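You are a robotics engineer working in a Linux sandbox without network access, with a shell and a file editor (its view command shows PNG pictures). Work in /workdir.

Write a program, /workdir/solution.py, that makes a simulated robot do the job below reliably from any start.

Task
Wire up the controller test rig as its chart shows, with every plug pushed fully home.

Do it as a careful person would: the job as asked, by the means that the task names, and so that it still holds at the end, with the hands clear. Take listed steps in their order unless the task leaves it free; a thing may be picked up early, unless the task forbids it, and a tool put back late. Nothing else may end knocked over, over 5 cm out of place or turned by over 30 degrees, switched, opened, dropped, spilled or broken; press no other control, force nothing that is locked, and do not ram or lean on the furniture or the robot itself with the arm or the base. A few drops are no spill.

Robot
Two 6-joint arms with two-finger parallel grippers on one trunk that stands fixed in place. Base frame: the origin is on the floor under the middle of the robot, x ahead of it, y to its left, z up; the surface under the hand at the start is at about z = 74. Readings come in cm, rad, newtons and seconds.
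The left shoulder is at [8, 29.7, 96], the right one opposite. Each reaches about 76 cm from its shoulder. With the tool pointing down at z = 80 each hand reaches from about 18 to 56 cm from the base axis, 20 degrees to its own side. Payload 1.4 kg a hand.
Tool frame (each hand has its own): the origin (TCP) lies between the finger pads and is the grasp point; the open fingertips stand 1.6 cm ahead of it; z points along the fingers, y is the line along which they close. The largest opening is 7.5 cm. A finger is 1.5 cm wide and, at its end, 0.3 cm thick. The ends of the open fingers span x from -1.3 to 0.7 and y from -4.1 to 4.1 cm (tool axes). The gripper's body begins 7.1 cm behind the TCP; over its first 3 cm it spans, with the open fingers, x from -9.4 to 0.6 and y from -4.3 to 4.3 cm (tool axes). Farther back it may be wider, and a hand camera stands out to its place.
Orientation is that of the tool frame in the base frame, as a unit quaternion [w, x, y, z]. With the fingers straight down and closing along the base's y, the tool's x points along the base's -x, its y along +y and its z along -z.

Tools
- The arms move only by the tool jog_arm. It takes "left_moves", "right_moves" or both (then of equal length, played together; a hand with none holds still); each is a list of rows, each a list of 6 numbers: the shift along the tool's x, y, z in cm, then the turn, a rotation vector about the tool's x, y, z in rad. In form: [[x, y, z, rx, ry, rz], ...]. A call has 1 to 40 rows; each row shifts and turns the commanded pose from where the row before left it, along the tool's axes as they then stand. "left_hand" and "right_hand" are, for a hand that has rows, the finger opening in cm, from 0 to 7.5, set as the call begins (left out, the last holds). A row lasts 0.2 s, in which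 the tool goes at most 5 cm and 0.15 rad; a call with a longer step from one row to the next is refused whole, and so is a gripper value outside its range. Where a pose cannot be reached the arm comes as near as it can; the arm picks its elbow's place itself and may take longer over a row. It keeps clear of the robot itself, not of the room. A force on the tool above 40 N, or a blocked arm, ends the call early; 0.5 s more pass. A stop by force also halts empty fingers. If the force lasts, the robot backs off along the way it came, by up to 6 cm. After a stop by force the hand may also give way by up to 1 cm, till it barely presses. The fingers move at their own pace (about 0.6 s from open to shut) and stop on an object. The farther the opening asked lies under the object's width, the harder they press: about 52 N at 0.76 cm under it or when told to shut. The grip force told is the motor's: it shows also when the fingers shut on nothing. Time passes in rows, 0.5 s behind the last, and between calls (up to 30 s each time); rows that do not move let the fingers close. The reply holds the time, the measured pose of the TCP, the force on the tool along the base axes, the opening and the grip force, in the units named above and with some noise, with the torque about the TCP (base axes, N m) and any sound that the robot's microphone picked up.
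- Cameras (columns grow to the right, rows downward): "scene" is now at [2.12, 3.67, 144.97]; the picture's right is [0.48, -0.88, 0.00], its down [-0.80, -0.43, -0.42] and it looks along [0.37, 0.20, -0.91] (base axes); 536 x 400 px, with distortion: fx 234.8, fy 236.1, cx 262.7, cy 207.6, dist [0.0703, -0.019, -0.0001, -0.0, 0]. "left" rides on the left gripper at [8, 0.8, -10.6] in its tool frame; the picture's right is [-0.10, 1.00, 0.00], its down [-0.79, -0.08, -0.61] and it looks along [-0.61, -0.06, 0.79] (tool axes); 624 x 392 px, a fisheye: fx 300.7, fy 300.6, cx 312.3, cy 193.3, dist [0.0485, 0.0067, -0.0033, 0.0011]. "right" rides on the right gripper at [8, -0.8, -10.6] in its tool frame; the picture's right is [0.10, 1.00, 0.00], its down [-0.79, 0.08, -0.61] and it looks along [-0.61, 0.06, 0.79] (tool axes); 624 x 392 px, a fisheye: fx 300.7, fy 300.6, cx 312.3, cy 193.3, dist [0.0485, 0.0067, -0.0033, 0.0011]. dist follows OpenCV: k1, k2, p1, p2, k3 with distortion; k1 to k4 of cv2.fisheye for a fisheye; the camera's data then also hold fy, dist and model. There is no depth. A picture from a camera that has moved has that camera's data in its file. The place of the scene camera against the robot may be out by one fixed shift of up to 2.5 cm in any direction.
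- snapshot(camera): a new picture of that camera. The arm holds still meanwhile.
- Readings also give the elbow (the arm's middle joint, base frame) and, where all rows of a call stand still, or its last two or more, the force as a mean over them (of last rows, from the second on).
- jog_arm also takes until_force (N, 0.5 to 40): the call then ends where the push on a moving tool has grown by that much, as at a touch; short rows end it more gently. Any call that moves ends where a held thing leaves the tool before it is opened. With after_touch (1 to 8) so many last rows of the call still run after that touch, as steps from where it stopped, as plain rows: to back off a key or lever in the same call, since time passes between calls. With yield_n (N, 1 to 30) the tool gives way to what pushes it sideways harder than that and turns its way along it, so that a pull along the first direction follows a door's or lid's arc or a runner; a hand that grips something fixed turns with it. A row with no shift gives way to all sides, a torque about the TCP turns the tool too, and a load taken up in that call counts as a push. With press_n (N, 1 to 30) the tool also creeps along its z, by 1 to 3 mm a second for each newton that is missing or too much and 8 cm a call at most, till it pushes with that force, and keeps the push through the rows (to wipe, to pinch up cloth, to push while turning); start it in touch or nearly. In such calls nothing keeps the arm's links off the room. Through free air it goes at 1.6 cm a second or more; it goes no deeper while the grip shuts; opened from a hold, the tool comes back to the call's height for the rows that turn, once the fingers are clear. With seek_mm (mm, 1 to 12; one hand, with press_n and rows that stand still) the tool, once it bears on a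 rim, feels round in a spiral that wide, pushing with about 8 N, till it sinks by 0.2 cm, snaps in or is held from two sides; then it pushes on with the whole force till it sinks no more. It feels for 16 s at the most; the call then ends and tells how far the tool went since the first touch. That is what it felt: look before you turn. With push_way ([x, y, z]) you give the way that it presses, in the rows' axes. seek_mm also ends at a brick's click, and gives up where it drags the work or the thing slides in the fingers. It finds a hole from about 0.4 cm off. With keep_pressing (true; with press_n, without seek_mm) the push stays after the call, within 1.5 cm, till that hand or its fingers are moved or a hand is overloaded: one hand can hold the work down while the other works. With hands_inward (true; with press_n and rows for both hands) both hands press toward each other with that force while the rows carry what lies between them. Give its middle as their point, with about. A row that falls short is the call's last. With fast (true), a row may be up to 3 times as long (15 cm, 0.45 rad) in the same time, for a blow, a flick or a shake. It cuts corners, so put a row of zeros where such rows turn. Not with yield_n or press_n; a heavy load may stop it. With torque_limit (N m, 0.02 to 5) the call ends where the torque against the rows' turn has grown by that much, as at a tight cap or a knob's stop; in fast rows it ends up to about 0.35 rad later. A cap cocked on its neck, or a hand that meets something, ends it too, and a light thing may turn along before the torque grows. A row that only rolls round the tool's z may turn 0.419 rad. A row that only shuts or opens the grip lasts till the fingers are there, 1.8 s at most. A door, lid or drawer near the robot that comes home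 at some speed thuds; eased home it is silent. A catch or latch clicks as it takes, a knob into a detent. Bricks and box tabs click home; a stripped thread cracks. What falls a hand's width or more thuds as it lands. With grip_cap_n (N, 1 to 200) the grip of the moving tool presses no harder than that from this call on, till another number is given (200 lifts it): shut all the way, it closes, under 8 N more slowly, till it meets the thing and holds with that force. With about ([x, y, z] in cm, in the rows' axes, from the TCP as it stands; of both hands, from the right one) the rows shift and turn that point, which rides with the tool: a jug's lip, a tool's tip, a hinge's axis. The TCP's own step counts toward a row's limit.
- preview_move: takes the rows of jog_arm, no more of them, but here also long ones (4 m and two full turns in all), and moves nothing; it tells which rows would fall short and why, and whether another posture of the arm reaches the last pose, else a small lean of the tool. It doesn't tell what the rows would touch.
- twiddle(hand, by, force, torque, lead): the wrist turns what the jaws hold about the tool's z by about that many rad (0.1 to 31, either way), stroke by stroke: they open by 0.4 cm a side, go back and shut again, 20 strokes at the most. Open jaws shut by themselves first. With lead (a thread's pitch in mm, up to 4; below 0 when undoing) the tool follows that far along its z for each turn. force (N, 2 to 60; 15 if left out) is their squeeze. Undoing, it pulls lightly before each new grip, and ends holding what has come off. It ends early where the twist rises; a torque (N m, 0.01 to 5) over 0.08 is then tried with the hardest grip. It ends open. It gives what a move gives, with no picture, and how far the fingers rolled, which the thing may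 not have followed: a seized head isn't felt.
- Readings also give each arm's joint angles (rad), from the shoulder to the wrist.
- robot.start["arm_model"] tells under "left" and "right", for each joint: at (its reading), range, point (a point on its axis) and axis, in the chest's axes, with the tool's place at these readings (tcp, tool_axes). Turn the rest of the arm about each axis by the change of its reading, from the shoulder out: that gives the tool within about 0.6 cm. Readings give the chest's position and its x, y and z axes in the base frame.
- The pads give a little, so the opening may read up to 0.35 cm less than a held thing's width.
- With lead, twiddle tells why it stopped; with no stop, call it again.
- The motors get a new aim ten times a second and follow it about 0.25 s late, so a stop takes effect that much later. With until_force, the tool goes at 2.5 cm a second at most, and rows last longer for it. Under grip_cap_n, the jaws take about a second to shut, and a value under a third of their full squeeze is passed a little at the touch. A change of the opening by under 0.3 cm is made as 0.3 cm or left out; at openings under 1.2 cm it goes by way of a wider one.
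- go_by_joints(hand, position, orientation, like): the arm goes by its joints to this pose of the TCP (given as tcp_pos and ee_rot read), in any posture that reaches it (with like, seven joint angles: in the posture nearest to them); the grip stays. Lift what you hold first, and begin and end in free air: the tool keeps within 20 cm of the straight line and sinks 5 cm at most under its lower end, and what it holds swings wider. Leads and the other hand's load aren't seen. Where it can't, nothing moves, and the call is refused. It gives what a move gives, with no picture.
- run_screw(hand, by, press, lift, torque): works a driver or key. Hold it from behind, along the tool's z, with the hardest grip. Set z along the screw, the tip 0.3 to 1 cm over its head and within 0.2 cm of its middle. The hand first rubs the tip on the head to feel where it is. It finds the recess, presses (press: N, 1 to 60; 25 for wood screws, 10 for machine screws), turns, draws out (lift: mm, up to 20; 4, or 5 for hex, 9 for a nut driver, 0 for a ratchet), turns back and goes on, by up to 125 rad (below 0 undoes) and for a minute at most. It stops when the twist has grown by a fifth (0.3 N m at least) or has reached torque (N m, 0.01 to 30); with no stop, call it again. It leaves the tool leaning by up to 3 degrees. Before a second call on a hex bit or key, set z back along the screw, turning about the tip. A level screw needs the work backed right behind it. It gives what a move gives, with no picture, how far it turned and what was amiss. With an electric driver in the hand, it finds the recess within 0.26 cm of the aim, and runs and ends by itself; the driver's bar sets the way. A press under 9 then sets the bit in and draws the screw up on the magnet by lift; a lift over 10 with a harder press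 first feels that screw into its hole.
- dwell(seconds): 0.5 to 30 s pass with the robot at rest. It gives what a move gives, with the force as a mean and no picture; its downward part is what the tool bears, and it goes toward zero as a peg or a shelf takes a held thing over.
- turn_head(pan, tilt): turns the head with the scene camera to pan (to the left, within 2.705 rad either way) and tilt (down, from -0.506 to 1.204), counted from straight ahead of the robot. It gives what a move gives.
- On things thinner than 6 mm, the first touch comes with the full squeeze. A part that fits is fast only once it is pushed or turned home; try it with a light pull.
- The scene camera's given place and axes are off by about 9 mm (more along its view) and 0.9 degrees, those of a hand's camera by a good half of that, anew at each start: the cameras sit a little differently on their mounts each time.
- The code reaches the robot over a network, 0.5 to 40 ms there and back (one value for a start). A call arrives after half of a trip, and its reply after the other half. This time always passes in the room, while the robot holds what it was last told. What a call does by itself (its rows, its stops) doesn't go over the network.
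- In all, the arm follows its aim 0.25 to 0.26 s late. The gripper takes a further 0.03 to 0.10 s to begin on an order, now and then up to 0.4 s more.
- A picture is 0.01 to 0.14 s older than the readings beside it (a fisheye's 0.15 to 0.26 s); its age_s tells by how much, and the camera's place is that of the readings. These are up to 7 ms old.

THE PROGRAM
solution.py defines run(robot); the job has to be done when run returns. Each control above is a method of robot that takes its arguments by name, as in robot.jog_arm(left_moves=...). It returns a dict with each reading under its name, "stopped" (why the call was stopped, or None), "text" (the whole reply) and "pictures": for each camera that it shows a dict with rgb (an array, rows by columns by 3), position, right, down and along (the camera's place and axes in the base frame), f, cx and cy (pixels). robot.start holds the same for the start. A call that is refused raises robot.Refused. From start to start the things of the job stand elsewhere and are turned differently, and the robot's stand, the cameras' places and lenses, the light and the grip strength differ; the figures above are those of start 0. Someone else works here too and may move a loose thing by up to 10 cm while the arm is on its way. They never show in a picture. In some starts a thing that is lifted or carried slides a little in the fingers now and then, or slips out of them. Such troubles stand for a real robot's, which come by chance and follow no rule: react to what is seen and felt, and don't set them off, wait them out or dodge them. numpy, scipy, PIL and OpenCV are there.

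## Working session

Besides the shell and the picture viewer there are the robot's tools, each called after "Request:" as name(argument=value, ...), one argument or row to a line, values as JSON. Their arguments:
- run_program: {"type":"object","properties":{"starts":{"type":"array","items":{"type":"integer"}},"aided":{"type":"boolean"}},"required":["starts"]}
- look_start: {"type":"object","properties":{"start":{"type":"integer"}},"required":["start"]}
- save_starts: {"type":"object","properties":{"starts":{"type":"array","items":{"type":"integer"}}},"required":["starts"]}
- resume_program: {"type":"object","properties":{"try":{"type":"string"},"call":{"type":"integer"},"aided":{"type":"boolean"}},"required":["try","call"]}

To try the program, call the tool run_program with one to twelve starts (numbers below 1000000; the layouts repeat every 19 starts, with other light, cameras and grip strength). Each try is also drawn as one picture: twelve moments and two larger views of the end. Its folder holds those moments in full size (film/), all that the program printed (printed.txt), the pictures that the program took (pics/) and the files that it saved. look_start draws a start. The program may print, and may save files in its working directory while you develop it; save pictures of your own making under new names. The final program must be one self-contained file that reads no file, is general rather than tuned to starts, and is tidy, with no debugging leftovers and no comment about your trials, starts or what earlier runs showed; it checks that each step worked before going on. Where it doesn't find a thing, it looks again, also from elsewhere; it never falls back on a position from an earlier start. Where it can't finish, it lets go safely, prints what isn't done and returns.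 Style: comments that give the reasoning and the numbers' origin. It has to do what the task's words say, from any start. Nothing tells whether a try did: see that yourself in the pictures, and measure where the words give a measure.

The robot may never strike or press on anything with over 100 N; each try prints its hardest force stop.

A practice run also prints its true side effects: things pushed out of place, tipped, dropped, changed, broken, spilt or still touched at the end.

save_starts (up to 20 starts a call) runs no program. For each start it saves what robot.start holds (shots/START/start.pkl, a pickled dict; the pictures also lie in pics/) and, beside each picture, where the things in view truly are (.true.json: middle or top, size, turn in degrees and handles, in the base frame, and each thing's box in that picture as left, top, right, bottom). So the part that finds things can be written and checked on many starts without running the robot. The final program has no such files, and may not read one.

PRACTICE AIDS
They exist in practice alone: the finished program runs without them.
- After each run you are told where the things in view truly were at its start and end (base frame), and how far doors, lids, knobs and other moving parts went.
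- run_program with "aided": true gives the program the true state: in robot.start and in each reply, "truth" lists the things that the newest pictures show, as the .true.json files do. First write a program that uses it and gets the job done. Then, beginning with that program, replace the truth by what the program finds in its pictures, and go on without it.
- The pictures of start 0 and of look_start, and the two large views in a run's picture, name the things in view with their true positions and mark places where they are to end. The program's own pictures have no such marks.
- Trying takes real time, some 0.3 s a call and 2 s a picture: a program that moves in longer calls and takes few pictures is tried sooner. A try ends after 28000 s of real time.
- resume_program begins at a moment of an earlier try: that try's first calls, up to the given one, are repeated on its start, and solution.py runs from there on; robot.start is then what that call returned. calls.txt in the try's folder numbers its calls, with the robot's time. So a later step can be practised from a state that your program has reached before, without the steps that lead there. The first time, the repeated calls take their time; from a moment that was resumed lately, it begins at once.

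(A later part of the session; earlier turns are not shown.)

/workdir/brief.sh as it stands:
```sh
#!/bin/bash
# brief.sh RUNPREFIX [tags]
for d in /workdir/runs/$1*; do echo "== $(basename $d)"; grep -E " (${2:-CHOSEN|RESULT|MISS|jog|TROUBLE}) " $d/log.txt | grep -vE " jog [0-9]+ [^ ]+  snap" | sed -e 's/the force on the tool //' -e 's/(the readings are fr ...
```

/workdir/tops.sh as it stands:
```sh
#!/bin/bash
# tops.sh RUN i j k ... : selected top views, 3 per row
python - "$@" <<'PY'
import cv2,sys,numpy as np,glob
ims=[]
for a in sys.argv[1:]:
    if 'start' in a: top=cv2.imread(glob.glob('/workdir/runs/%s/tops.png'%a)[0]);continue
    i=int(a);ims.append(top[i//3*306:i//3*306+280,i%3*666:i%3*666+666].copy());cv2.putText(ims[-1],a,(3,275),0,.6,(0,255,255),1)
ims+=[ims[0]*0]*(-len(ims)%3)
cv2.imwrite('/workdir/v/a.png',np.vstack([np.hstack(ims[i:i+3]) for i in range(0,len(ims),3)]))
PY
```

Request:
run_program(
  starts=[85,38,39,40,41,42,43,45,46,48],
)

```text
start 85: the program ran to its end; ended at 693 s after 450 calls; force stops 0; side effects: none; picture: runs/028_start85/film.png
truly, at the start (base frame, cm): green lead middle [29.1, 30.7, 74.3]; green audio plug middle [34.9, 40.9, 74.5], turned -51.0 degrees; green audio plug middle [40.7, 34.2, 74.5], turned -54.0 degrees; yellow lead middle [27.5, 22.3, 74.3]; yellow slim data plug middle [39.0, 25.5, 74.5], turned -95.0 degrees; yellow wide data plug middle [37.4, 16.2, 74.5], turned -99.0 degrees; red lead middle [27.4, 6.3, 74.2]; red barrel plug middle [37.8, 11.9, 74.6], turned -84.0 degrees; red barrel plug middle [38.6, 2.8, 74.6], turned -84.0 degrees; blue lead middle [30.9, -5.4, 74.2]; blue video plug middle [42.0, -1.4, 74.6], turned -93.0 degrees; blue video plug middle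 [41.5, -10.6, 74.6], turned -93.0 degrees; door lever middle [8.9, 52.2, 102.1], turned to -0.0 degrees (shut 0.0, open 40.0); stick module carton middle [37.0, -28.6, 75.0], turned -90.0 degrees; battery carton middle [46.0, -28.6, 74.9], turned -90.0 degrees; spares box left side middle [29.0, -37.2, 74.1], turned to 0.0 degrees (shut 90.0, open 0.0)
truly, at the end (base frame, cm): green lead middle [36.4, 30.9, 75.7]; green audio plug middle [47.1, 38.0, 77.2], turned -90.0 degrees; green audio plug middle [47.1, 23.7, 77.2], turned -90.0 degrees; yellow lead middle [36.7, 23.1, 75.5]; yellow slim data plug middle [46.7, 31.7, 77.2], turned -90.0 degrees; yellow wide data plug middle [46.8, 14.5, 77.2], turned -89.0 degrees; red lead middle [36.2, 3.7, 75.6]; red barrel plug middle [46.8, 9.9, 77.2], turned -89.0 degrees; red barrel plug middle [46.9, -2.1, 77.2], turned -90.0 degrees; blue lead middle [36.5, -2.7, 75.5]; blue video plug middle [46.8, 5.3, 77.2], turned -89.0 degrees; blue video plug middle [46.8, -10.5, 77.2], turned -90.0 degrees; stick module carton middle [37.0, -28.6, 75.0], turned -90.0 degrees; battery carton middle [46.0, -28.6, 74.9], turned -90.0 degrees; spares box left back ear middle [37.3, -37.2, 74.1], turned to 0.0 degrees (shut 90.0, open 0.0); door lever middle [8.9, 52.2, 102.1], turned to -0.0 degrees (shut 0.0, open 40.0)
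truly, parts that move: door lever turns from 0 (shut) to 40 (open) degrees: -0 at the start, -0 to -0 on the way, -0 at the end; spares box left side turns from 90 (shut) to 0 (open) degrees: 0 at the start, 0 to 0 on the way, 0 at the end; spares box left back ear turns from 90 (shut) to 0 (open) degrees: 0 at the start, 0 to 0 on the way, 0 at the end; spares box left lid wing turns from 90 (shut) to 0 (open) degrees: 0 at the start, 0 to 0 on the way, 0 at the end
All plugs are home.

start 38: the program ran to its end; ended at 672 s after 433 calls; force stops 0; side effects: none; picture: runs/028_start38/film.png
truly, at the start (base frame, cm): green lead middle [26.4, 32.0, 74.2]; green audio plug middle [35.6, 39.7, 74.5], turned -73.0 degrees; green audio plug middle [38.4, 30.9, 74.5], turned -73.0 degrees; yellow lead middle [25.4, 20.8, 74.3]; yellow slim data plug middle [35.7, 26.3, 74.5], turned -83.0 degrees; yellow wide data plug middle [36.6, 17.3, 74.5], turned -87.0 degrees; red lead middle [30.4, 18.5, 74.2]; red barrel plug middle [41.8, 21.7, 74.6], turned -97.0 degrees; red barrel plug middle [40.5, 12.6, 74.6], turned -96.0 degrees; blue lead middle [23.6, -4.8, 74.2]; blue video plug middle [34.5, -0.3, 74.6], turned -91.0 degrees; blue video plug middle [34.4, -9.5, 74.6], turned -91.0 degrees; door lever middle [8.9, 52.2, 102.1], turned to -0.0 degrees (shut 0.0, open 40.0); stick module carton middle [37.0, -28.6, 75.0], turned -90.0 degrees; battery carton middle [46.0, -28.6, 74.9], turned -90.0 degrees
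truly, at the end (base frame, cm): green lead middle [36.4, 30.8, 75.7]; green audio plug middle [47.1, 38.0, 77.2], turned -90.0 degrees; green audio plug middle [47.1, 23.7, 77.2], turned -89.0 degrees; yellow lead middle [37.8, 19.8, 76.0]; yellow slim data plug middle [46.7, 31.6, 77.2], turned -84.0 degrees; yellow wide data plug middle [46.8, 14.4, 77.2], turned -88.0 degrees; red lead middle [36.5, 5.2, 75.7]; red barrel plug middle [46.8, 9.9, 77.2], turned -89.0 degrees; red barrel plug middle [46.9, -2.1, 77.2], turned -90.0 degrees; blue lead middle [36.5, -2.7, 75.5]; blue video plug middle [46.8, 5.3, 77.2], turned -89.0 degrees; blue video plug middle [46.8, -10.5, 77.2], turned -90.0 degrees; stick module carton middle [37.0, -28.6, 75.0], turned -90.0 degrees; battery carton middle [46.0, -28.6, 74.9], turned -90.0 degrees; door lever middle [8.9, 52.2, 102.1], turned to -0.0 degrees (shut 0.0, open 40.0); spares box left back ear middle [37.3, -37.2, 74.1], turned to 0.0 degrees (shut 90.0, open 0.0)
truly, parts that move: door lever turns from 0 (shut) to 40 (open) degrees: -0 at the start, -0 to -0 on the way, -0 at the end; spares box left side turns from 90 (shut) to 0 (open) degrees: 0 at the start, 0 to 0 on the way, 0 at the end; spares box left back ear turns from 90 (shut) to 0 (open) degrees: 0 at the start, 0 to 0 on the way, 0 at the end; spares box left lid wing turns from 90 (shut) to 0 (open) degrees: 0 at the start, 0 to 0 on the way, 0 at the end; spares box left front ear turns from 90 (shut) to 0 (open) degrees: -0 at the start, -0 to -0 on the way, -0 at the end
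All plugs are home.

start 39: the program ran to its end; ended at 701 s after 451 calls; force stops 0; side effects: none; picture: runs/028_start39/film.png
truly, at the start (base frame, cm): green lead middle [25.5, 30.7, 74.2]; green audio plug middle [35.4, 37.0, 74.5], turned -79.0 degrees; green audio plug middle [37.5, 28.1, 74.5], turned -83.0 degrees; yellow lead middle [26.3, 27.6, 74.3]; yellow slim data plug middle [36.4, 32.9, 74.5], turned -85.0 degrees; yellow wide data plug middle [37.7, 23.8, 74.5], turned -87.0 degrees; red lead middle [26.4, 10.6, 74.2]; red barrel plug middle [34.0, 19.6, 74.6], turned -64.0 degrees; red barrel plug middle [38.1, 11.4, 74.6], turned -64.0 degrees; blue lead middle [24.4, -4.3, 74.2]; blue video plug middle [34.1, 2.4, 74.6], turned -79.0 degrees; blue video plug middle [35.9, -6.7, 74.6], turned -79.0 degrees; door lever middle [8.9, 57.2, 102.1], turned to -0.0 degrees (shut 0.0, open 40.0); stick module carton middle [37.0, -23.6, 75.0], turned -90.0 degrees; battery carton middle [46.0, -23.6, 74.9], turned -90.0 degrees; spares box left side middle [29.0, -32.2, 74.1], turned to 0.0 degrees (shut 90.0, open 0.0)
truly, at the end (base frame, cm): green lead middle [36.4, 35.9, 75.6]; green audio plug middle [47.1, 43.0, 77.2], turned -90.0 degrees; green audio plug middle [47.1, 28.7, 77.2], turned -90.0 degrees; yellow lead middle [36.6, 28.0, 75.7]; yellow slim data plug middle [46.6, 36.6, 77.2], turned -88.0 degrees; yellow wide data plug middle [46.9, 19.5, 77.2], turned -90.0 degrees; red lead middle [36.2, 8.9, 75.6]; red barrel plug middle [46.9, 14.9, 77.2], turned -90.0 degrees; red barrel plug middle [46.9, 2.9, 77.2], turned -90.0 degrees; blue lead middle [36.4, 2.6, 75.6]; blue video plug middle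 [46.8, 10.3, 77.1], turned -90.0 degrees; blue video plug middle [46.8, -5.5, 77.2], turned -93.0 degrees; stick module carton middle [37.0, -23.6, 75.0], turned -90.0 degrees; battery carton middle [46.0, -23.6, 74.9], turned -90.0 degrees; door lever middle [8.9, 57.2, 102.1], turned to -0.0 degrees (shut 0.0, open 40.0); spares box left back ear middle [37.3, -32.2, 74.1], turned to 0.0 degrees (shut 90.0, open 0.0)
truly, parts that move: door lever turns from 0 (shut) to 40 (open) degrees: -0 at the start, -0 to -0 on the way, -0 at the end; spares box left side turns from 90 (shut) to 0 (open) degrees: 0 at the start, 0 to 0 on the way, 0 at the end; spares box left back ear turns from 90 (shut) to 0 (open) degrees: 0 at the start, 0 to 0 on the way, 0 at the end; spares box left front ear turns from 90 (shut) to 0 (open) degrees: -0 at the start, -0 to -0 on the way, -0 at the end; spares box left lid wing turns from 90 (shut) to 0 (open) degrees: 0 at the start, 0 to 0 on the way, 0 at the end
All plugs are home.

start 40: the program ran to its end; ended at 702 s after 477 calls; force stops 0; side effects: none; picture: runs/028_start40/film.png
truly, at the start (base frame, cm): green lead middle [28.4, 28.6, 74.4]; green audio plug middle [34.9, 39.0, 74.5], turned -52.0 degrees; green audio plug middle [40.0, 31.1, 74.6], turned -55.0 degrees; yellow lead middle [30.7, 27.3, 74.2]; yellow slim data plug middle [42.3, 25.2, 74.5], turned -125.0 degrees; yellow wide data plug middle [37.1, 17.5, 74.5], turned -119.0 degrees; red lead middle [31.5, 10.3, 74.2]; red barrel plug middle [43.3, 11.1, 74.6], turned -109.0 degrees; red barrel plug middle [40.2, 2.4, 74.6], turned -109.0 degrees; blue lead middle [29.2, -9.2, 74.2]; blue video plug middle [39.6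, -3.6, 74.6], turned -85.0 degrees; blue video plug middle [40.4, -12.8, 74.6], turned -85.0 degrees; spares box left side middle [29.0, -37.2, 74.1], turned to 0.0 degrees (shut 90.0, open 0.0); spares box left back ear middle [37.3, -37.2, 74.1], turned to 0.0 degrees (shut 90.0, open 0.0); spares box middle [29.0, -48.0, 74.1], turned -90.0 degrees; stick module carton middle [37.0, -28.6, 75.0], turned -90.0 degrees
truly, at the end (base frame, cm): green lead middle [36.3, 30.9, 75.6]; green audio plug middle [47.0, 38.0, 77.2], turned -90.0 degrees; green audio plug middle [47.1, 23.7, 77.2], turned -90.0 degrees; yellow lead middle [36.7, 23.0, 75.5]; yellow slim data plug middle [46.7, 31.7, 77.2], turned -90.0 degrees; yellow wide data plug middle [46.8, 14.5, 77.2], turned -90.0 degrees; red lead middle [36.2, 4.1, 75.6]; red barrel plug middle [46.9, 9.9, 77.2], turned -90.0 degrees; red barrel plug middle [46.8, -2.1, 77.2], turned -90.0 degrees; blue lead middle [36.5, -2.7, 75.7]; blue video plug middle [46.8, 5.3, 77.2], turned -90.0 degrees; blue video plug middle [46.8, -10.5, 77.2], turned -90.0 degrees; stick module carton middle [37.0, -28.6, 75.0], turned -90.0 degrees; battery carton middle [46.0, -28.6, 74.9], turned -90.0 degrees; door lever middle [8.9, 52.2, 102.1], turned to -0.0 degrees (shut 0.0, open 40.0); spares box left back ear middle [37.3, -37.2, 74.1], turned to 0.0 degrees (shut 90.0, open 0.0)
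truly, parts that move: spares box left side turns from 90 (shut) to 0 (open) degrees: 0 at the start, 0 to 0 on the way, 0 at the end; spares box left back ear turns from 90 (shut) to 0 (open) degrees: 0 at the start, 0 to 0 on the way, 0 at the end; door lever turns from 0 (shut) to 40 (open) degrees: -0 at the start, -0 to -0 on the way, -0 at the end; spares box left lid wing turns from 90 (shut) to 0 (open) degrees: 0 at the start, 0 to 0 on the way, 0 at the end
All plugs are home.

start 41: the program ran to its end; ended at 633 s after 414 calls; force stops 0; side effects: none; picture: runs/028_start41/film.png
truly, at the start (base frame, cm): green lead middle [30.4, 39.5, 74.2]; green audio plug middle [41.0, 45.1, 74.5], turned -85.0 degrees; green audio plug middle [41.9, 36.0, 74.5], turned -85.0 degrees; yellow lead middle [26.2, 18.5, 74.2]; yellow slim data plug middle [35.3, 25.8, 74.5], turned -75.0 degrees; yellow wide data plug middle [37.9, 17.0, 74.5], turned -75.0 degrees; red lead middle [31.0, 4.9, 74.2]; red barrel plug middle [41.7, 9.2, 74.6], turned -88.0 degrees; red barrel plug middle [42.0, 0.0, 74.6], turned -88.0 degrees; blue lead middle [28.3, -11.1, 74.2]; blue video plug middle [35.0, -1.4, 74.6], turned -58.0 degrees; blue video plug middle [39.9, -9.2, 74.6], turned -58.0 degrees; door lever middle [8.9, 52.2, 102.1], turned to -0.0 degrees (shut 0.0, open 40.0); stick module carton middle [37.0, -28.6, 75.0], turned -90.0 degrees; battery carton middle [46.0, -28.6, 74.9], turned -90.0 degrees; spares box left side middle [29.0, -37.2, 74.1], turned to 0.0 degrees (shut 90.0, open 0.0)
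truly, at the end (base frame, cm): green lead middle [36.4, 30.7, 75.7]; green audio plug middle [47.1, 38.0, 77.2], turned -89.0 degrees; green audio plug middle [47.1, 23.7, 77.2], turned -90.0 degrees; yellow lead middle [36.6, 23.1, 75.5]; yellow slim data plug middle [46.7, 31.7, 77.2], turned -90.0 degrees; yellow wide data plug middle [46.8, 14.5, 77.2], turned -91.0 degrees; red lead middle [36.3, 4.6, 75.6]; red barrel plug middle [46.9, 9.9, 77.2], turned -89.0 degrees; red barrel plug middle [46.9, -2.1, 77.2], turned -90.0 degrees; blue lead middle [36.5, -2.7, 75.6]; blue video plug middle [46.8, 5.2, 77.2], turned -89.0 degrees; blue video plug middle [46.8, -10.5, 77.2], turned -90.0 degrees; stick module carton middle [37.0, -28.6, 75.0], turned -90.0 degrees; battery carton middle [46.0, -28.6, 74.9], turned -90.0 degrees; door lever middle [8.9, 52.2, 102.1], turned to -0.0 degrees (shut 0.0, open 40.0); spares box left back ear middle [37.3, -37.2, 74.1], turned to 0.0 degrees (shut 90.0, open 0.0)
truly, parts that move: door lever turns from 0 (shut) to 40 (open) degrees: -0 at the start, -0 to -0 on the way, -0 at the end; spares box left side turns from 90 (shut) to 0 (open) degrees: 0 at the start, 0 to 0 on the way, 0 at the end; spares box left back ear turns from 90 (shut) to 0 (open) degrees: 0 at the start, 0 to 0 on the way, 0 at the end; spares box left lid wing turns from 90 (shut) to 0 (open) degrees: 0 at the start, 0 to 0 on the way, 0 at the end
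All plugs are home.

start 42: the program ran to its end; ended at 627 s after 415 calls; force stops 0; side effects: none; picture: runs/028_start42/film.png
truly, at the start (base frame, cm): green lead middle [31.5, 30.4, 74.2]; green audio plug middle [37.9, 40.6, 74.5], turned -54.0 degrees; green audio plug middle [43.2, 33.1, 74.5], turned -55.0 degrees; yellow lead middle [37.2, 18.3, 74.2]; yellow slim data plug middle [46.4, 25.5, 74.5], turned -76.0 degrees; yellow wide data plug middle [48.8, 16.6, 74.5], turned -75.0 degrees; red lead middle [31.1, 13.6, 74.4]; red barrel plug middle [39.7, 20.8, 74.6], turned -75.0 degrees; red barrel plug middle [43.3, 12.6, 74.6], turned -75.0 degrees; blue lead middle [34.8, -2.6, 74.2]; blue video plug middle [43.3, 5.5, 74.6], turned -69.0 degrees; blue video plug middle [46.6, -3.1, 74.6], turned -69.0 degrees; stick module carton middle [42.0, -18.6, 75.0], turned -90.0 degrees; spares box left front ear middle [25.5, -27.2, 74.1], turned to -0.0 degrees (shut 90.0, open 0.0); spares box left side middle [34.0, -27.2, 74.1], turned to 0.0 degrees (shut 90.0, open 0.0); battery carton middle [51.0, -18.6, 74.9], turned -90.0 degrees
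truly, at the end (base frame, cm): green lead middle [41.4, 40.8, 75.6]; green audio plug middle [52.1, 48.0, 77.2], turned -90.0 degrees; green audio plug middle [52.1, 33.7, 77.2], turned -90.0 degrees; yellow lead middle [41.6, 33.1, 75.6]; yellow slim data plug middle [51.7, 41.7, 77.2], turned -90.0 degrees; yellow wide data plug middle [51.8, 24.5, 77.1], turned -90.0 degrees; red lead middle [41.2, 13.9, 75.6]; red barrel plug middle [51.9, 19.9, 77.2], turned -90.0 degrees; red barrel plug middle [51.8, 7.9, 77.2], turned -90.0 degrees; blue lead middle [41.4, 7.5, 75.7]; blue video plug middle [51.8, 15.3, 77.2], turned -90.0 degrees; blue video plug middle [51.8, -0.5, 77.2], turned -91.0 degrees; stick module carton middle [42.0, -18.6, 75.0], turned -90.0 degrees; battery carton middle [51.0, -18.6, 74.9], turned -90.0 degrees; spares box left back ear middle [42.3, -27.2, 74.1], turned to 0.0 degrees (shut 90.0, open 0.0); spares box left side middle [34.0, -27.2, 74.1], turned to 0.0 degrees (shut 90.0, open 0.0)
truly, parts that move: spares box left front ear turns from 90 (shut) to 0 (open) degrees: -0 at the start, -0 to -0 on the way, -0 at the end; spares box left side turns from 90 (shut) to 0 (open) degrees: 0 at the start, 0 to 0 on the way, 0 at the end; spares box left back ear turns from 90 (shut) to 0 (open) degrees: 0 at the start, 0 to 0 on the way, 0 at the end; spares box left lid wing turns from 90 (shut) to 0 (open) degrees: 0 at the start, 0 to 0 on the way, 0 at the end
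All plugs are home.

start 43: the program ran to its end; ended at 738 s after 486 calls; force stops 0; side effects: none; picture: runs/028_start43/film.png
truly, at the start (base frame, cm): green lead middle [25.0, 31.9, 74.2]; green audio plug middle [36.9, 33.9, 74.5], turned -104.0 degrees; green audio plug middle [34.4, 23.8, 74.5], turned -107.0 degrees; yellow lead middle [26.7, 20.9, 74.3]; yellow slim data plug middle [35.7, 29.3, 74.5], turned -66.0 degrees; yellow wide data plug middle [38.2, 19.7, 74.5], turned -74.0 degrees; red lead middle [30.7, 9.1, 74.2]; red barrel plug middle [40.7, 15.4, 74.6], turned -80.0 degrees; red barrel plug middle [42.2, 6.4, 74.6], turned -80.0 degrees; blue lead middle [30.3, -2.0, 74.2]; blue video plug middle [41.9, 0.3, 74.6], turned -102.0 degrees; blue video plug middle [40.0, -8.7, 74.6], turned -102.0 degrees; spares box left side middle [29.0, -37.2, 74.1], turned to 0.0 degrees (shut 90.0, open 0.0); spares box left back ear middle [37.3, -37.2, 74.1], turned to 0.0 degrees (shut 90.0, open 0.0); stick module carton middle [37.0, -28.6, 75.0], turned -90.0 degrees; spares box left front ear middle [20.5, -37.2, 74.1], turned to -0.0 degrees (shut 90.0, open 0.0)
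truly, at the end (base frame, cm): green lead middle [36.3, 30.7, 75.6]; green audio plug middle [47.0, 38.0, 77.2], turned -90.0 degrees; green audio plug middle [47.1, 23.7, 77.2], turned -90.0 degrees; yellow lead middle [36.6, 23.1, 75.7]; yellow slim data plug middle [46.7, 31.7, 77.2], turned -90.0 degrees; yellow wide data plug middle [46.8, 14.5, 77.2], turned -89.0 degrees; red lead middle [36.2, 3.7, 75.6]; red barrel plug middle [46.9, 9.9, 77.2], turned -89.0 degrees; red barrel plug middle [46.9, -2.1, 77.2], turned -90.0 degrees; blue lead middle [36.5, -2.7, 75.5]; blue video plug middle [46.8, 5.3, 77.2], turned -89.0 degrees; blue video plug middle [46.8, -10.5, 77.2], turned -90.0 degrees; stick module carton middle [37.0, -28.6, 75.0], turned -90.0 degrees; battery carton middle [46.0, -28.6, 74.9], turned -90.0 degrees; door lever middle [8.9, 52.2, 102.1], turned to -0.0 degrees (shut 0.0, open 40.0); spares box left back ear middle [37.3, -37.2, 74.1], turned to 0.0 degrees (shut 90.0, open 0.0)
truly, parts that move: spares box left side turns from 90 (shut) to 0 (open) degrees: 0 at the start, 0 to 0 on the way, 0 at the end; spares box left back ear turns from 90 (shut) to 0 (open) degrees: 0 at the start, 0 to 0 on the way, 0 at the end; spares box left front ear turns from 90 (shut) to 0 (open) degrees: -0 at the start, -0 to -0 on the way, -0 at the end; door lever turns from 0 (shut) to 40 (open) degrees: -0 at the start, -0 to -0 on the way, -0 at the end; spares box left lid wing turns from 90 (shut) to 0 (open) degrees: 0 at the start, 0 to 0 on the way, 0 at the end
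All plugs are home.

start 45: the program ran to its end; ended at 677 s after 454 calls; force stops 0; side effects: none; picture: runs/028_start45/film.png
truly, at the start (base frame, cm): green lead middle [24.9, 29.1, 74.2]; green audio plug middle [36.7, 26.4, 74.5], turned -125.0 degrees; green audio plug middle [31.4, 18.9, 74.5], turned -125.0 degrees; yellow lead middle [29.1, 10.0, 74.3]; yellow slim data plug middle [40.7, 11.8, 74.5], turned -104.0 degrees; yellow wide data plug middle [38.4, 2.8, 74.5], turned -103.0 degrees; red lead middle [29.0, 1.1, 74.2]; red barrel plug middle [39.0, 7.4, 74.6], turned -83.0 degrees; red barrel plug middle [40.5, -1.7, 74.6], turned -81.0 degrees; blue lead middle [25.9, -12.3, 74.2]; blue video plug middle [37.6, -10.9, 74.6], turned -106.0 degrees; blue video plug middle [35.1, -19.7, 74.6], turned -106.0 degrees; door lever middle [8.9, 47.2, 102.1], turned to -0.0 degrees (shut 0.0, open 40.0); stick module carton middle [37.0, -33.6, 75.0], turned -90.0 degrees; battery carton middle [46.0, -33.6, 74.9], turned -90.0 degrees; spares box left side middle [29.0, -42.2, 74.1], turned to 0.0 degrees (shut 90.0, open 0.0)
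truly, at the end (base frame, cm): green lead middle [36.4, 25.8, 75.6]; green audio plug middle [47.1, 33.0, 77.2], turned -90.0 degrees; green audio plug middle [47.1, 18.7, 77.2], turned -90.0 degrees; yellow lead middle [36.6, 18.1, 75.6]; yellow slim data plug middle [46.7, 26.7, 77.2], turned -89.0 degrees; yellow wide data plug middle [46.8, 9.5, 77.1], turned -90.0 degrees; red lead middle [36.2, -1.0, 75.6]; red barrel plug middle [46.9, 4.9, 77.2], turned -90.0 degrees; red barrel plug middle [46.9, -7.1, 77.2], turned -90.0 degrees; blue lead middle [36.5, -7.5, 75.7]; blue video plug middle [46.8, 0.3, 77.2], turned -91.0 degrees; blue video plug middle [46.8, -15.5, 77.2], turned -91.0 degrees; stick module carton middle [37.0, -33.6, 75.0], turned -90.0 degrees; battery carton middle [46.0, -33.6, 74.9], turned -90.0 degrees; door lever middle [8.9, 47.2, 102.1], turned to -0.0 degrees (shut 0.0, open 40.0); spares box left back ear middle [37.3, -42.2, 74.1], turned to 0.0 degrees (shut 90.0, open 0.0)
truly, parts that move: door lever turns from 0 (shut) to 40 (open) degrees: -0 at the start, -0 to -0 on the way, -0 at the end; spares box left side turns from 90 (shut) to 0 (open) degrees: 0 at the start, 0 to 0 on the way, 0 at the end; spares box left back ear turns from 90 (shut) to 0 (open) degrees: 0 at the start, 0 to 0 on the way, 0 at the end; spares box left lid wing turns from 90 (shut) to 0 (open) degrees: 0 at the start, 0 to 0 on the way, 0 at the end
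All plugs are home.

start 46: the program ran to its end; ended at 620 s after 398 calls; force stops 0; side effects: none; picture: runs/028_start46/film.png
truly, at the start (base frame, cm): green lead middle [31.3, 38.5, 74.2]; green audio plug middle [41.0, 45.5, 74.5], turned -77.0 degrees; green audio plug middle [43.1, 36.6, 74.5], turned -77.0 degrees; yellow lead middle [32.1, 26.5, 74.2]; yellow slim data plug middle [43.7, 27.8, 74.5], turned -107.0 degrees; yellow wide data plug middle [41.2, 19.0, 74.5], turned -107.0 degrees; red lead middle [27.3, 8.6, 74.2]; red barrel plug middle [39.1, 9.8, 74.6], turned -107.0 degrees; red barrel plug middle [36.3, 1.0, 74.6], turned -107.0 degrees; blue lead middle [29.2, -9.1, 74.2]; blue video plug middle [39.5, -3.2, 74.6], turned -83.0 degrees; blue video plug middle [40.5, -12.3, 74.6], turned -83.0 degrees; door lever middle [8.9, 52.2, 102.1], turned to -0.0 degrees (shut 0.0, open 40.0); stick module carton middle [37.0, -28.6, 75.0], turned -90.0 degrees; battery carton middle [46.0, -28.6, 74.9], turned -90.0 degrees; spares box left side middle [29.0, -37.2, 74.1], turned to 0.0 degrees (shut 90.0, open 0.0)
truly, at the end (base frame, cm): green lead middle [36.4, 30.7, 75.7]; green audio plug middle [47.1, 38.0, 77.2], turned -90.0 degrees; green audio plug middle [47.1, 23.7, 77.2], turned -90.0 degrees; yellow lead middle [36.6, 23.1, 75.5]; yellow slim data plug middle [46.7, 31.7, 77.2], turned -90.0 degrees; yellow wide data plug middle [46.8, 14.5, 77.2], turned -90.0 degrees; red lead middle [36.2, 4.0, 75.5]; red barrel plug middle [46.9, 9.9, 77.2], turned -90.0 degrees; red barrel plug middle [46.9, -2.1, 77.1], turned -89.0 degrees; blue lead middle [36.5, -2.5, 75.6]; blue video plug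 middle [46.8, 5.3, 77.2], turned -90.0 degrees; blue video plug middle [46.8, -10.5, 77.2], turned -90.0 degrees; stick module carton middle [37.0, -28.6, 75.0], turned -90.0 degrees; battery carton middle [46.0, -28.6, 74.9], turned -90.0 degrees; door lever middle [8.9, 52.2, 102.1], turned to -0.0 degrees (shut 0.0, open 40.0); spares box left back ear middle [37.3, -37.2, 74.1], turned to 0.0 degrees (shut 90.0, open 0.0)
truly, parts that move: door lever turns from 0 (shut) to 40 (open) degrees: -0 at the start, -0 to -0 on the way, -0 at the end; spares box left side turns from 90 (shut) to 0 (open) degrees: 0 at the start, 0 to 0 on the way, 0 at the end; spares box left back ear turns from 90 (shut) to 0 (open) degrees: 0 at the start, 0 to 0 on the way, 0 at the end; spares box left lid wing turns from 90 (shut) to 0 (open) degrees: 0 at the start, 0 to 0 on the way, 0 at the end
All plugs are home.

start 48: the program ran to its end; ended at 634 s after 410 calls; force stops 0; side effects: none; picture: runs/028_start48/film.png
truly, at the start (base frame, cm): green lead middle [23.5, 33.4, 74.2]; green audio plug middle [34.2, 39.0, 74.5], turned -85.0 degrees; green audio plug middle [35.0, 29.9, 74.5], turned -85.0 degrees; yellow lead middle [28.9, 24.7, 74.5]; yellow slim data plug middle [40.8, 24.0, 74.5], turned -123.0 degrees; yellow wide data plug middle [35.9, 16.3, 74.5], turned -123.0 degrees; red lead middle [32.5, 14.6, 74.2]; red barrel plug middle [44.1, 17.0, 74.6], turned -101.0 degrees; red barrel plug middle [42.3, 8.0, 74.6], turned -101.0 degrees; blue lead middle [25.2, -3.5, 74.2]; blue video plug middle [31.9, 6.2, 74.6], turned -58.0 degrees; blue video plug middle [36.8, -1.6, 74.6], turned -58.0 degrees; door lever middle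 [8.9, 52.2, 102.1], turned to -0.0 degrees (shut 0.0, open 40.0); stick module carton middle [37.0, -28.6, 75.0], turned -90.0 degrees; battery carton middle [46.0, -28.6, 74.9], turned -90.0 degrees; spares box left side middle [29.0, -37.2, 74.1], turned to 0.0 degrees (shut 90.0, open 0.0)
truly, at the end (base frame, cm): green lead middle [36.4, 30.9, 75.6]; green audio plug middle [47.1, 38.0, 77.2], turned -90.0 degrees; green audio plug middle [47.1, 23.7, 77.2], turned -90.0 degrees; yellow lead middle [36.8, 22.0, 75.7]; yellow slim data plug middle [46.7, 31.6, 77.2], turned -88.0 degrees; yellow wide data plug middle [46.8, 14.5, 77.1], turned -90.0 degrees; red lead middle [36.2, 3.7, 75.6]; red barrel plug middle [46.9, 9.9, 77.2], turned -90.0 degrees; red barrel plug middle [46.9, -2.1, 77.2], turned -90.0 degrees; blue lead middle [36.5, -2.5, 75.4]; blue video plug middle [46.8, 5.3, 77.2], turned -90.0 degrees; blue video plug middle [46.8, -10.5, 77.2], turned -91.0 degrees; stick module carton middle [37.0, -28.6, 75.0], turned -90.0 degrees; battery carton middle [46.0, -28.6, 74.9], turned -90.0 degrees; door lever middle [8.9, 52.2, 102.1], turned to -0.0 degrees (shut 0.0, open 40.0); spares box left back ear middle [37.3, -37.2, 74.1], turned to 0.0 degrees (shut 90.0, open 0.0)
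truly, parts that move: door lever turns from 0 (shut) to 40 (open) degrees: -0 at the start, -0 to -0 on the way, -0 at the end; spares box left side turns from 90 (shut) to 0 (open) degrees: 0 at the start, 0 to 0 on the way, 0 at the end; spares box left back ear turns from 90 (shut) to 0 (open) degrees: 0 at the start, 0 to 0 on the way, 0 at the end; spares box left lid wing turns from 90 (shut) to 0 (open) degrees: 0 at the start, 0 to 0 on the way, 0 at the end
All plugs are home.
```

```bash
cd /workdir; W=120 ./brief.sh 028 "MISS|jog|TROUBLE|SHORT|pull"; W=170 ./brief.sh 028_start38 "CHOSEN|order|RESULT";  W=170 ./brief.sh 028_start85 "CHOSEN"; ./tops.sh 028_start38 0 1 2 3 4 5 6 7 8 9
```

```text
== 028_start38
== 028_start39
650 l #178 SHORT -0.3232717320365118
== 028_start40
== 028_start41
417 l #113 jog 3 2.25 out of reach None [-1.5  0.6  0.3] [-0.01  0.04  0.05] [-3.2   9.15  0.87] [ 0.19  0.44  2.32 -0.3
== 028_start42
== 028_start43
== 028_start45
340 l #93 jog 3 2.55 out of reach None [-0.2  0.7  0. ] [0. 0. 0.] [-3.39 17.08  0.86] [ 0.11  0.45  2.29 -0.24  1.66  0
== 028_start46
== 028_start48
== 028_start85
== 028_start38
38 l #10 order HEADSET:0.0+0.0+9.3 AUDIO:4.2+0.0+6.2 DATA:4.0+0.2+8.8 PAD 2:2.3+0.0+17.0r POWER:28.0+0.0+29.7 12 V:8.0+0.0+23.0r VIDEO:0.0+0.0+10.5 IN:0.0+0.0+9.3
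38 l #10 CHOSEN audio AUDIO cost 9.0 room 3.00 False shed 0.0 22 1.9 0 False [-8.   20.8  25.65]
74 l #20 order HEADSET:1.0+0.0+4.7 AUDIO:4.2+0.0+6.5 DATA:0.0+0.1+4.5 PAD 2:2.3+0.0+10.0r POWER:28.0+0.0+25.9r 12 V:8.0+0.0+19.2r VIDEO:0.0+0.0+5.7 IN:0.0+0.0+4.5
76 r #20 CHOSEN video IN cost 4.5 room 3.00 False shed 0.0 40 1.9 0 False 
151 r #40 RESULT IN snap 22 [-0.05  0.03  0.  ] [-3.7 -1.4 -2.4]
160 l #42 order HEADSET:1.1+0.0+4.7 AUDIO:4.2+0.0+6.6 DATA:0.0+0.1+4.5 PAD 2:2.4+0.0+10.1r POWER:28.0+0.0+25.9 12 V:8.0+0.0+19.2 VIDEO:0.0+0.0+4.6
160 l #42 CHOSEN video VIDEO cost 4.6 room 3.00 False shed 0.0 40 1.9 0 False 
229 l #61 RESULT VIDEO snap 19 [-0.03  0.02  0.  ] [-3.6 -0.3 -3.2]
236 l #63 order HEADSET:0.9+0.0+4.7 AUDIO:4.2+0.0+6.5 DATA:0.0+0.1+4.4 PAD 2:2.3+0.0+9.8r POWER:28.0+0.0+25.8 12 V:4.0+0.0+9.2r
236 l #63 CHOSEN slim DATA cost 4.8 room 1.02 False shed 0.0 40 1.9 0 False 
294 l #78 RESULT DATA snap 12 [-0.11 -0.02  0.  ] [-1.7  1.3  0.2]
302 l #80 order HEADSET:0.9+0.0+4.7 AUDIO:0.2+8.3+6.0 PAD 2:0.3+0.0+4.1gr POWER:29.1+0.0+26.0 12 V:4.0+0.0+9.3
302 l #80 CHOSEN wide PAD 2 cost 4.4 room 3.00 False shed 0.0 40 1.9 0 False 
368 l #98 RESULT PAD 2 snap 19 [-0.12 -0.01  0.01] [-5.7  0.5  1.5]
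375 l #100 order HEADSET:1.4+0.0+4.2 AUDIO:0.3+0.0+6.4 POWER:15.0+0.0+28.3r 12 V:0.0+2.4+2.1r
375 l #100 CHOSEN audio HEADSET cost 5.7 room 3.00 False shed 0.0 40 1.9 0 False 
438 l #117 RESULT HEADSET snap 16 [-0.   -0.09  0.05] [-6.6 -0.2  3.2]
445 l #119 order AUDIO:0.0+7.5+4.9 POWER:15.0+0.0+34.9 12 V:0.0+2.4+8.7r
445 l #119 CHOSEN barrel 12 V cost 10.0 room 0.78 False shed 0.0 40 2.2 0 False 
510 l #136 RESULT 12 V snap 19 [ 0.12 -0.02  0.03] [-5.9  0.9  0.2]
518 l #138 order AUDIO:0.0+7.4+2.9 POWER:0.0+1.9+7.4r
518 l #138 CHOSEN barrel POWER cost 7.4 room 3.00 False shed 0.0 40 1.9 0 False 
584 l #157 RESULT POWER snap 16 [-0.02 -0.04 -0.  ] [-1.3 -1.  -0.2]
591 l #159 order AUDIO:0.0+7.7+0.0
591 l #159 CHOSEN audio AUDIO cost 3.6 room 0.70 False shed 0.9 40 1.9 0 False 
656 l #177 RESULT AUDIO snap 16 [-0.16 -0.05  0.08] [-4.7 -1.4 -1.1]
672 l #181 order 
== 028_start85
37 l #10 CHOSEN barrel 12 V cost 9.2 room 2.18 False shed 0.0 22 1.9 0 False [-11.    -6.56  32.87]
80 r #21 CHOSEN video IN cost 4.4 room 3.00 False shed 0.0 40 1.9 0 False 
155 l #41 CHOSEN video VIDEO cost 4.4 room 3.00 False shed 0.0 40 1.9 0 False 
225 l #60 CHOSEN barrel 12 V cost 4.5 room 2.19 False shed 0.0 40 2.2 0 False 
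311 l #83 CHOSEN barrel POWER cost 4.3 room 2.90 False shed 0.0 40 1.9 0 False 
381 l #102 CHOSEN slim DATA cost 5.0 room 3.00 False shed 0.0 22 1.9 0 False [ -8.     5.7  -23.48]
418 l #113 CHOSEN audio HEADSET cost 0.0 room 3.00 False shed 0.0 40 1.9 0 False 
482 l #130 CHOSEN audio AUDIO cost 4.4 room 3.00 False shed 0.0 40 1.9 0 False 
544 l #147 CHOSEN slim DATA cost 1.2 room 1.41 False shed 0.0 36 1.6 0 False 
609 l #165 CHOSEN wide PAD 2 cost 0.0 room 3.00 False shed 0.0 40 1.9 0 False 
```

View /workdir/v/a.png

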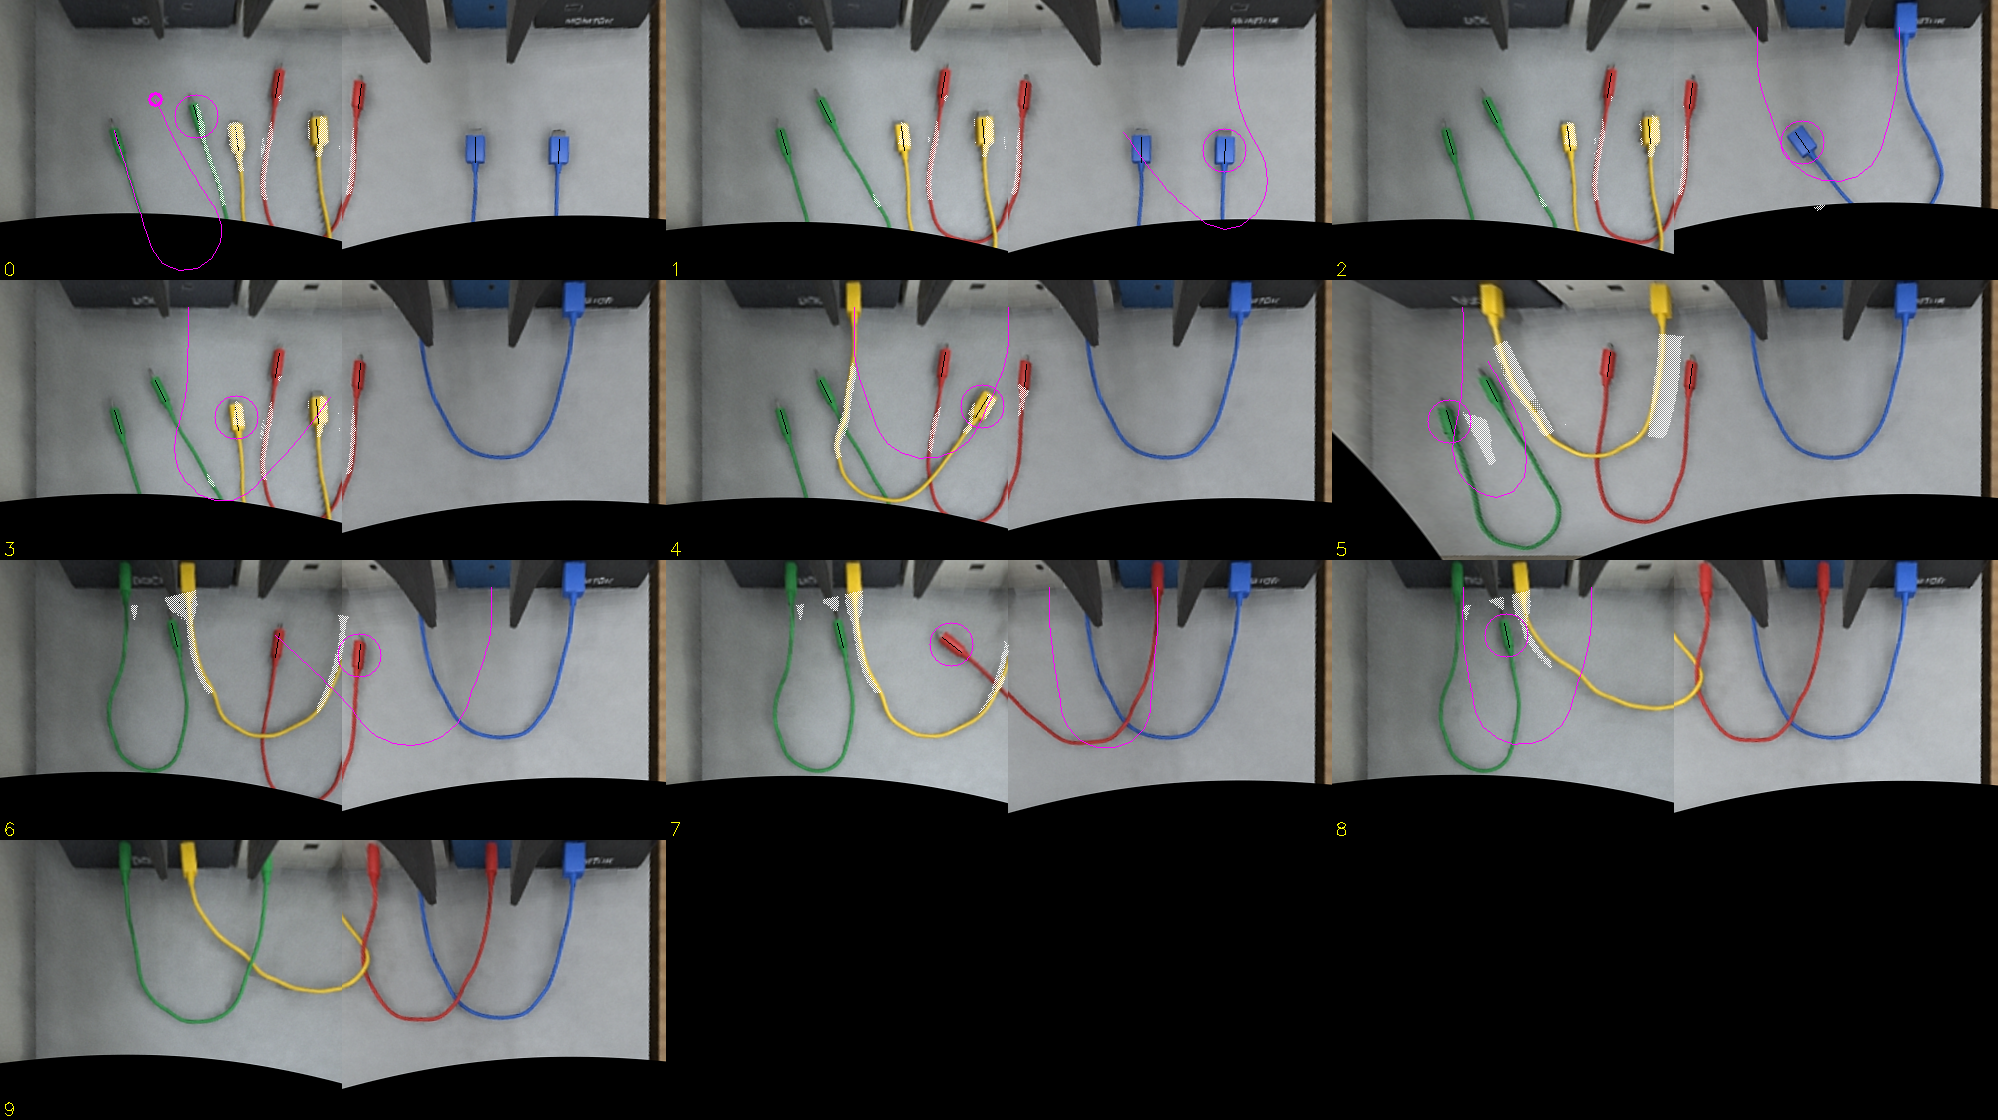

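```bash
cd /workdir; grep -B16 -A22 "SHORT" runs/028_start39/log.txt | cut -c1-170
```

```text
625 l #169 refit 10 0.62 [-0.04 -0.19 -0.37 -0.13 -0.29 -1.81]
625 l #169 down [ 0.03 -0.1   0.31] [-1.1 -0.1  2.3]
626 l #170 refit 9 0.61 [-0.02  0.11 -0.17 -0.02  0.02  0.4 ]
626 l #170 down [-0.02 -0.07  0.07] [-1.   0.8  1.6]
628 l #170 gap 1.97 2.07
628 l #171 watch 8 0.4 sh [ -6.49 -18.81  -2.64] rot [ 0.19  4.26 -0.47] c [-1.86  0.03 -0.58]
628 l #171 held [-1.86  0.03 -0.58]
632 l #173 watch 12 0.59 sh [-3.73 -8.86  1.84] rot [ 0.59 -0.75  1.13] c [-1.88  0.04 -0.57]
636 l #174 watch 11 0.64 sh [-2.26 -9.39  0.18] rot [ 0.03  0.05 -0.25] c [-1.88  0.03 -0.56]
636 l #174 snag 0.0
640 l #175 watch 11 0.58 sh [-1.59 -9.28  0.04] rot [-0.12 -1.47  0.12] c [-1.9   0.04 -0.57]
644 l #176 watch 10 0.67 sh [-1.37 -9.21  0.07] rot [ 0.46  0.76 -0.15] c [-1.9   0.03 -0.58]
647 l #177 watch 10 0.67 sh [-1.36 -9.22  0.06] rot [ 0.58 -1.04  0.03] c [-1.92  0.04 -0.57]
647 l #177 push 2.5  [-0.36 -0.02  0.08] trim [ 0.    0.02 -0.09] [-4.2 -2.7  4.4] None
650 l #178 watch 10 0.62 sh [-1.32 -9.2   0.05] rot [ 0.49 -1.88 -0.1 ] c [-1.95  0.03 -0.6 ]
650 l #178 push 3  [-0.32 -0.    0.08] trim [ 0.    0.03 -0.11] [-3.9 -1.3  4.6] None
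650 l #178 SHORT -0.3232717320365118
651 l #178 RESULT VIDEO  3 [-1.   -0.02 -0.03] [-3.9  1.3 -0.8]
655 l #179 watch 11 0.73 sh [-1.93 -9.18  0.29] rot [-0.59 -1.08  0.27] c [-2.28  0.03 -0.5 ]
655 l #179 snag 0.0
658 l #180 watch 11 0.67 sh [-1.48 -9.29  0.04] rot [ 0.14 -0.54  0.18] c [-2.28  0.03 -0.49]
662 l #181 watch 10 0.72 sh [-1.19 -9.26  0.04] rot [-0.08 -0.29 -0.05] c [-2.29  0.03 -0.49]
665 l #182 watch 10 0.7 sh [-1.02 -9.18  0.04] rot [-0.07 -0.55  0.16] c [-2.29  0.03 -0.49]
665 l #182 push 2.5  [-0.02  0.02  0.05] trim [ 0.    0.1  -0.07] [-0.1 -0.5  0.7] None
668 l #183 watch 10 0.69 sh [-0.98 -9.12  0.03] rot [ 0.84 -1.09  0.19] c [-2.31  0.02 -0.5 ]
668 l #183 push 3  [0.02 0.08 0.05] trim [ 0.   -0.03 -0.08] [-2.9 -1.8  3.2] None
672 l #184 watch 10 0.7 sh [-0.86 -9.14  0.05] rot [ 0.52 -0.13  0.34] c [-2.31  0.03 -0.5 ]
672 l #184 push 7  [0.14 0.06 0.06] trim [ 0.   -0.13 -0.07] [-7.7  1.2  1.2] None
675 l #185 watch 10 0.69 sh [-0.77 -9.15  0.05] rot [ 0.75 -0.01  0.09] c [-2.3   0.03 -0.5 ]
675 l #185 push 12  [0.23 0.05 0.05] trim [ 0.   -0.09 -0.08] [-9.9  0.8  1.5] None
679 l #186 watch 9 0.74 sh [-0.69 -9.16  0.05] rot [ 0.54 -0.15  0.17] c [-2.31  0.03 -0.5 ]
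679 l #186 push 16  [0.31 0.05 0.05] trim [ 0.   -0.07 -0.07] [-15.2   1.7   2.1] None
682 l #186 jog 13 None  snap [-15.3   0.2  -1.9] [0.02 0.25 0.08] [-3.   -9.13  1.32] [0.53 0.57 1.98 0.04 1.85 0.38]
682 l #187 watch 10 0.72 sh [-0.31 -9.16  0.08] rot [0.38 1.19 0.45] c [-2.28  0.03 -0.49]
682 l #187 push 19 snap [0.69 0.05 0.06] trim [0. 0. 0.] [-15.3   0.2  -1.9] None
684 l #187 RESULT VIDEO snap 19 [-0.31  0.04  0.08] [-0.8 -1.9  2.6]
692 l #188 look 15 [ 4.69  2.37  1.26  0.18 -1.01  0.71] [3.5 0.7]
701 l #191 check HEADSET 0.97 [ 0.02 -0.01  0.  ]
701 l #191 check AUDIO 0.99 [ 0.   -0.04  0.  ]
```

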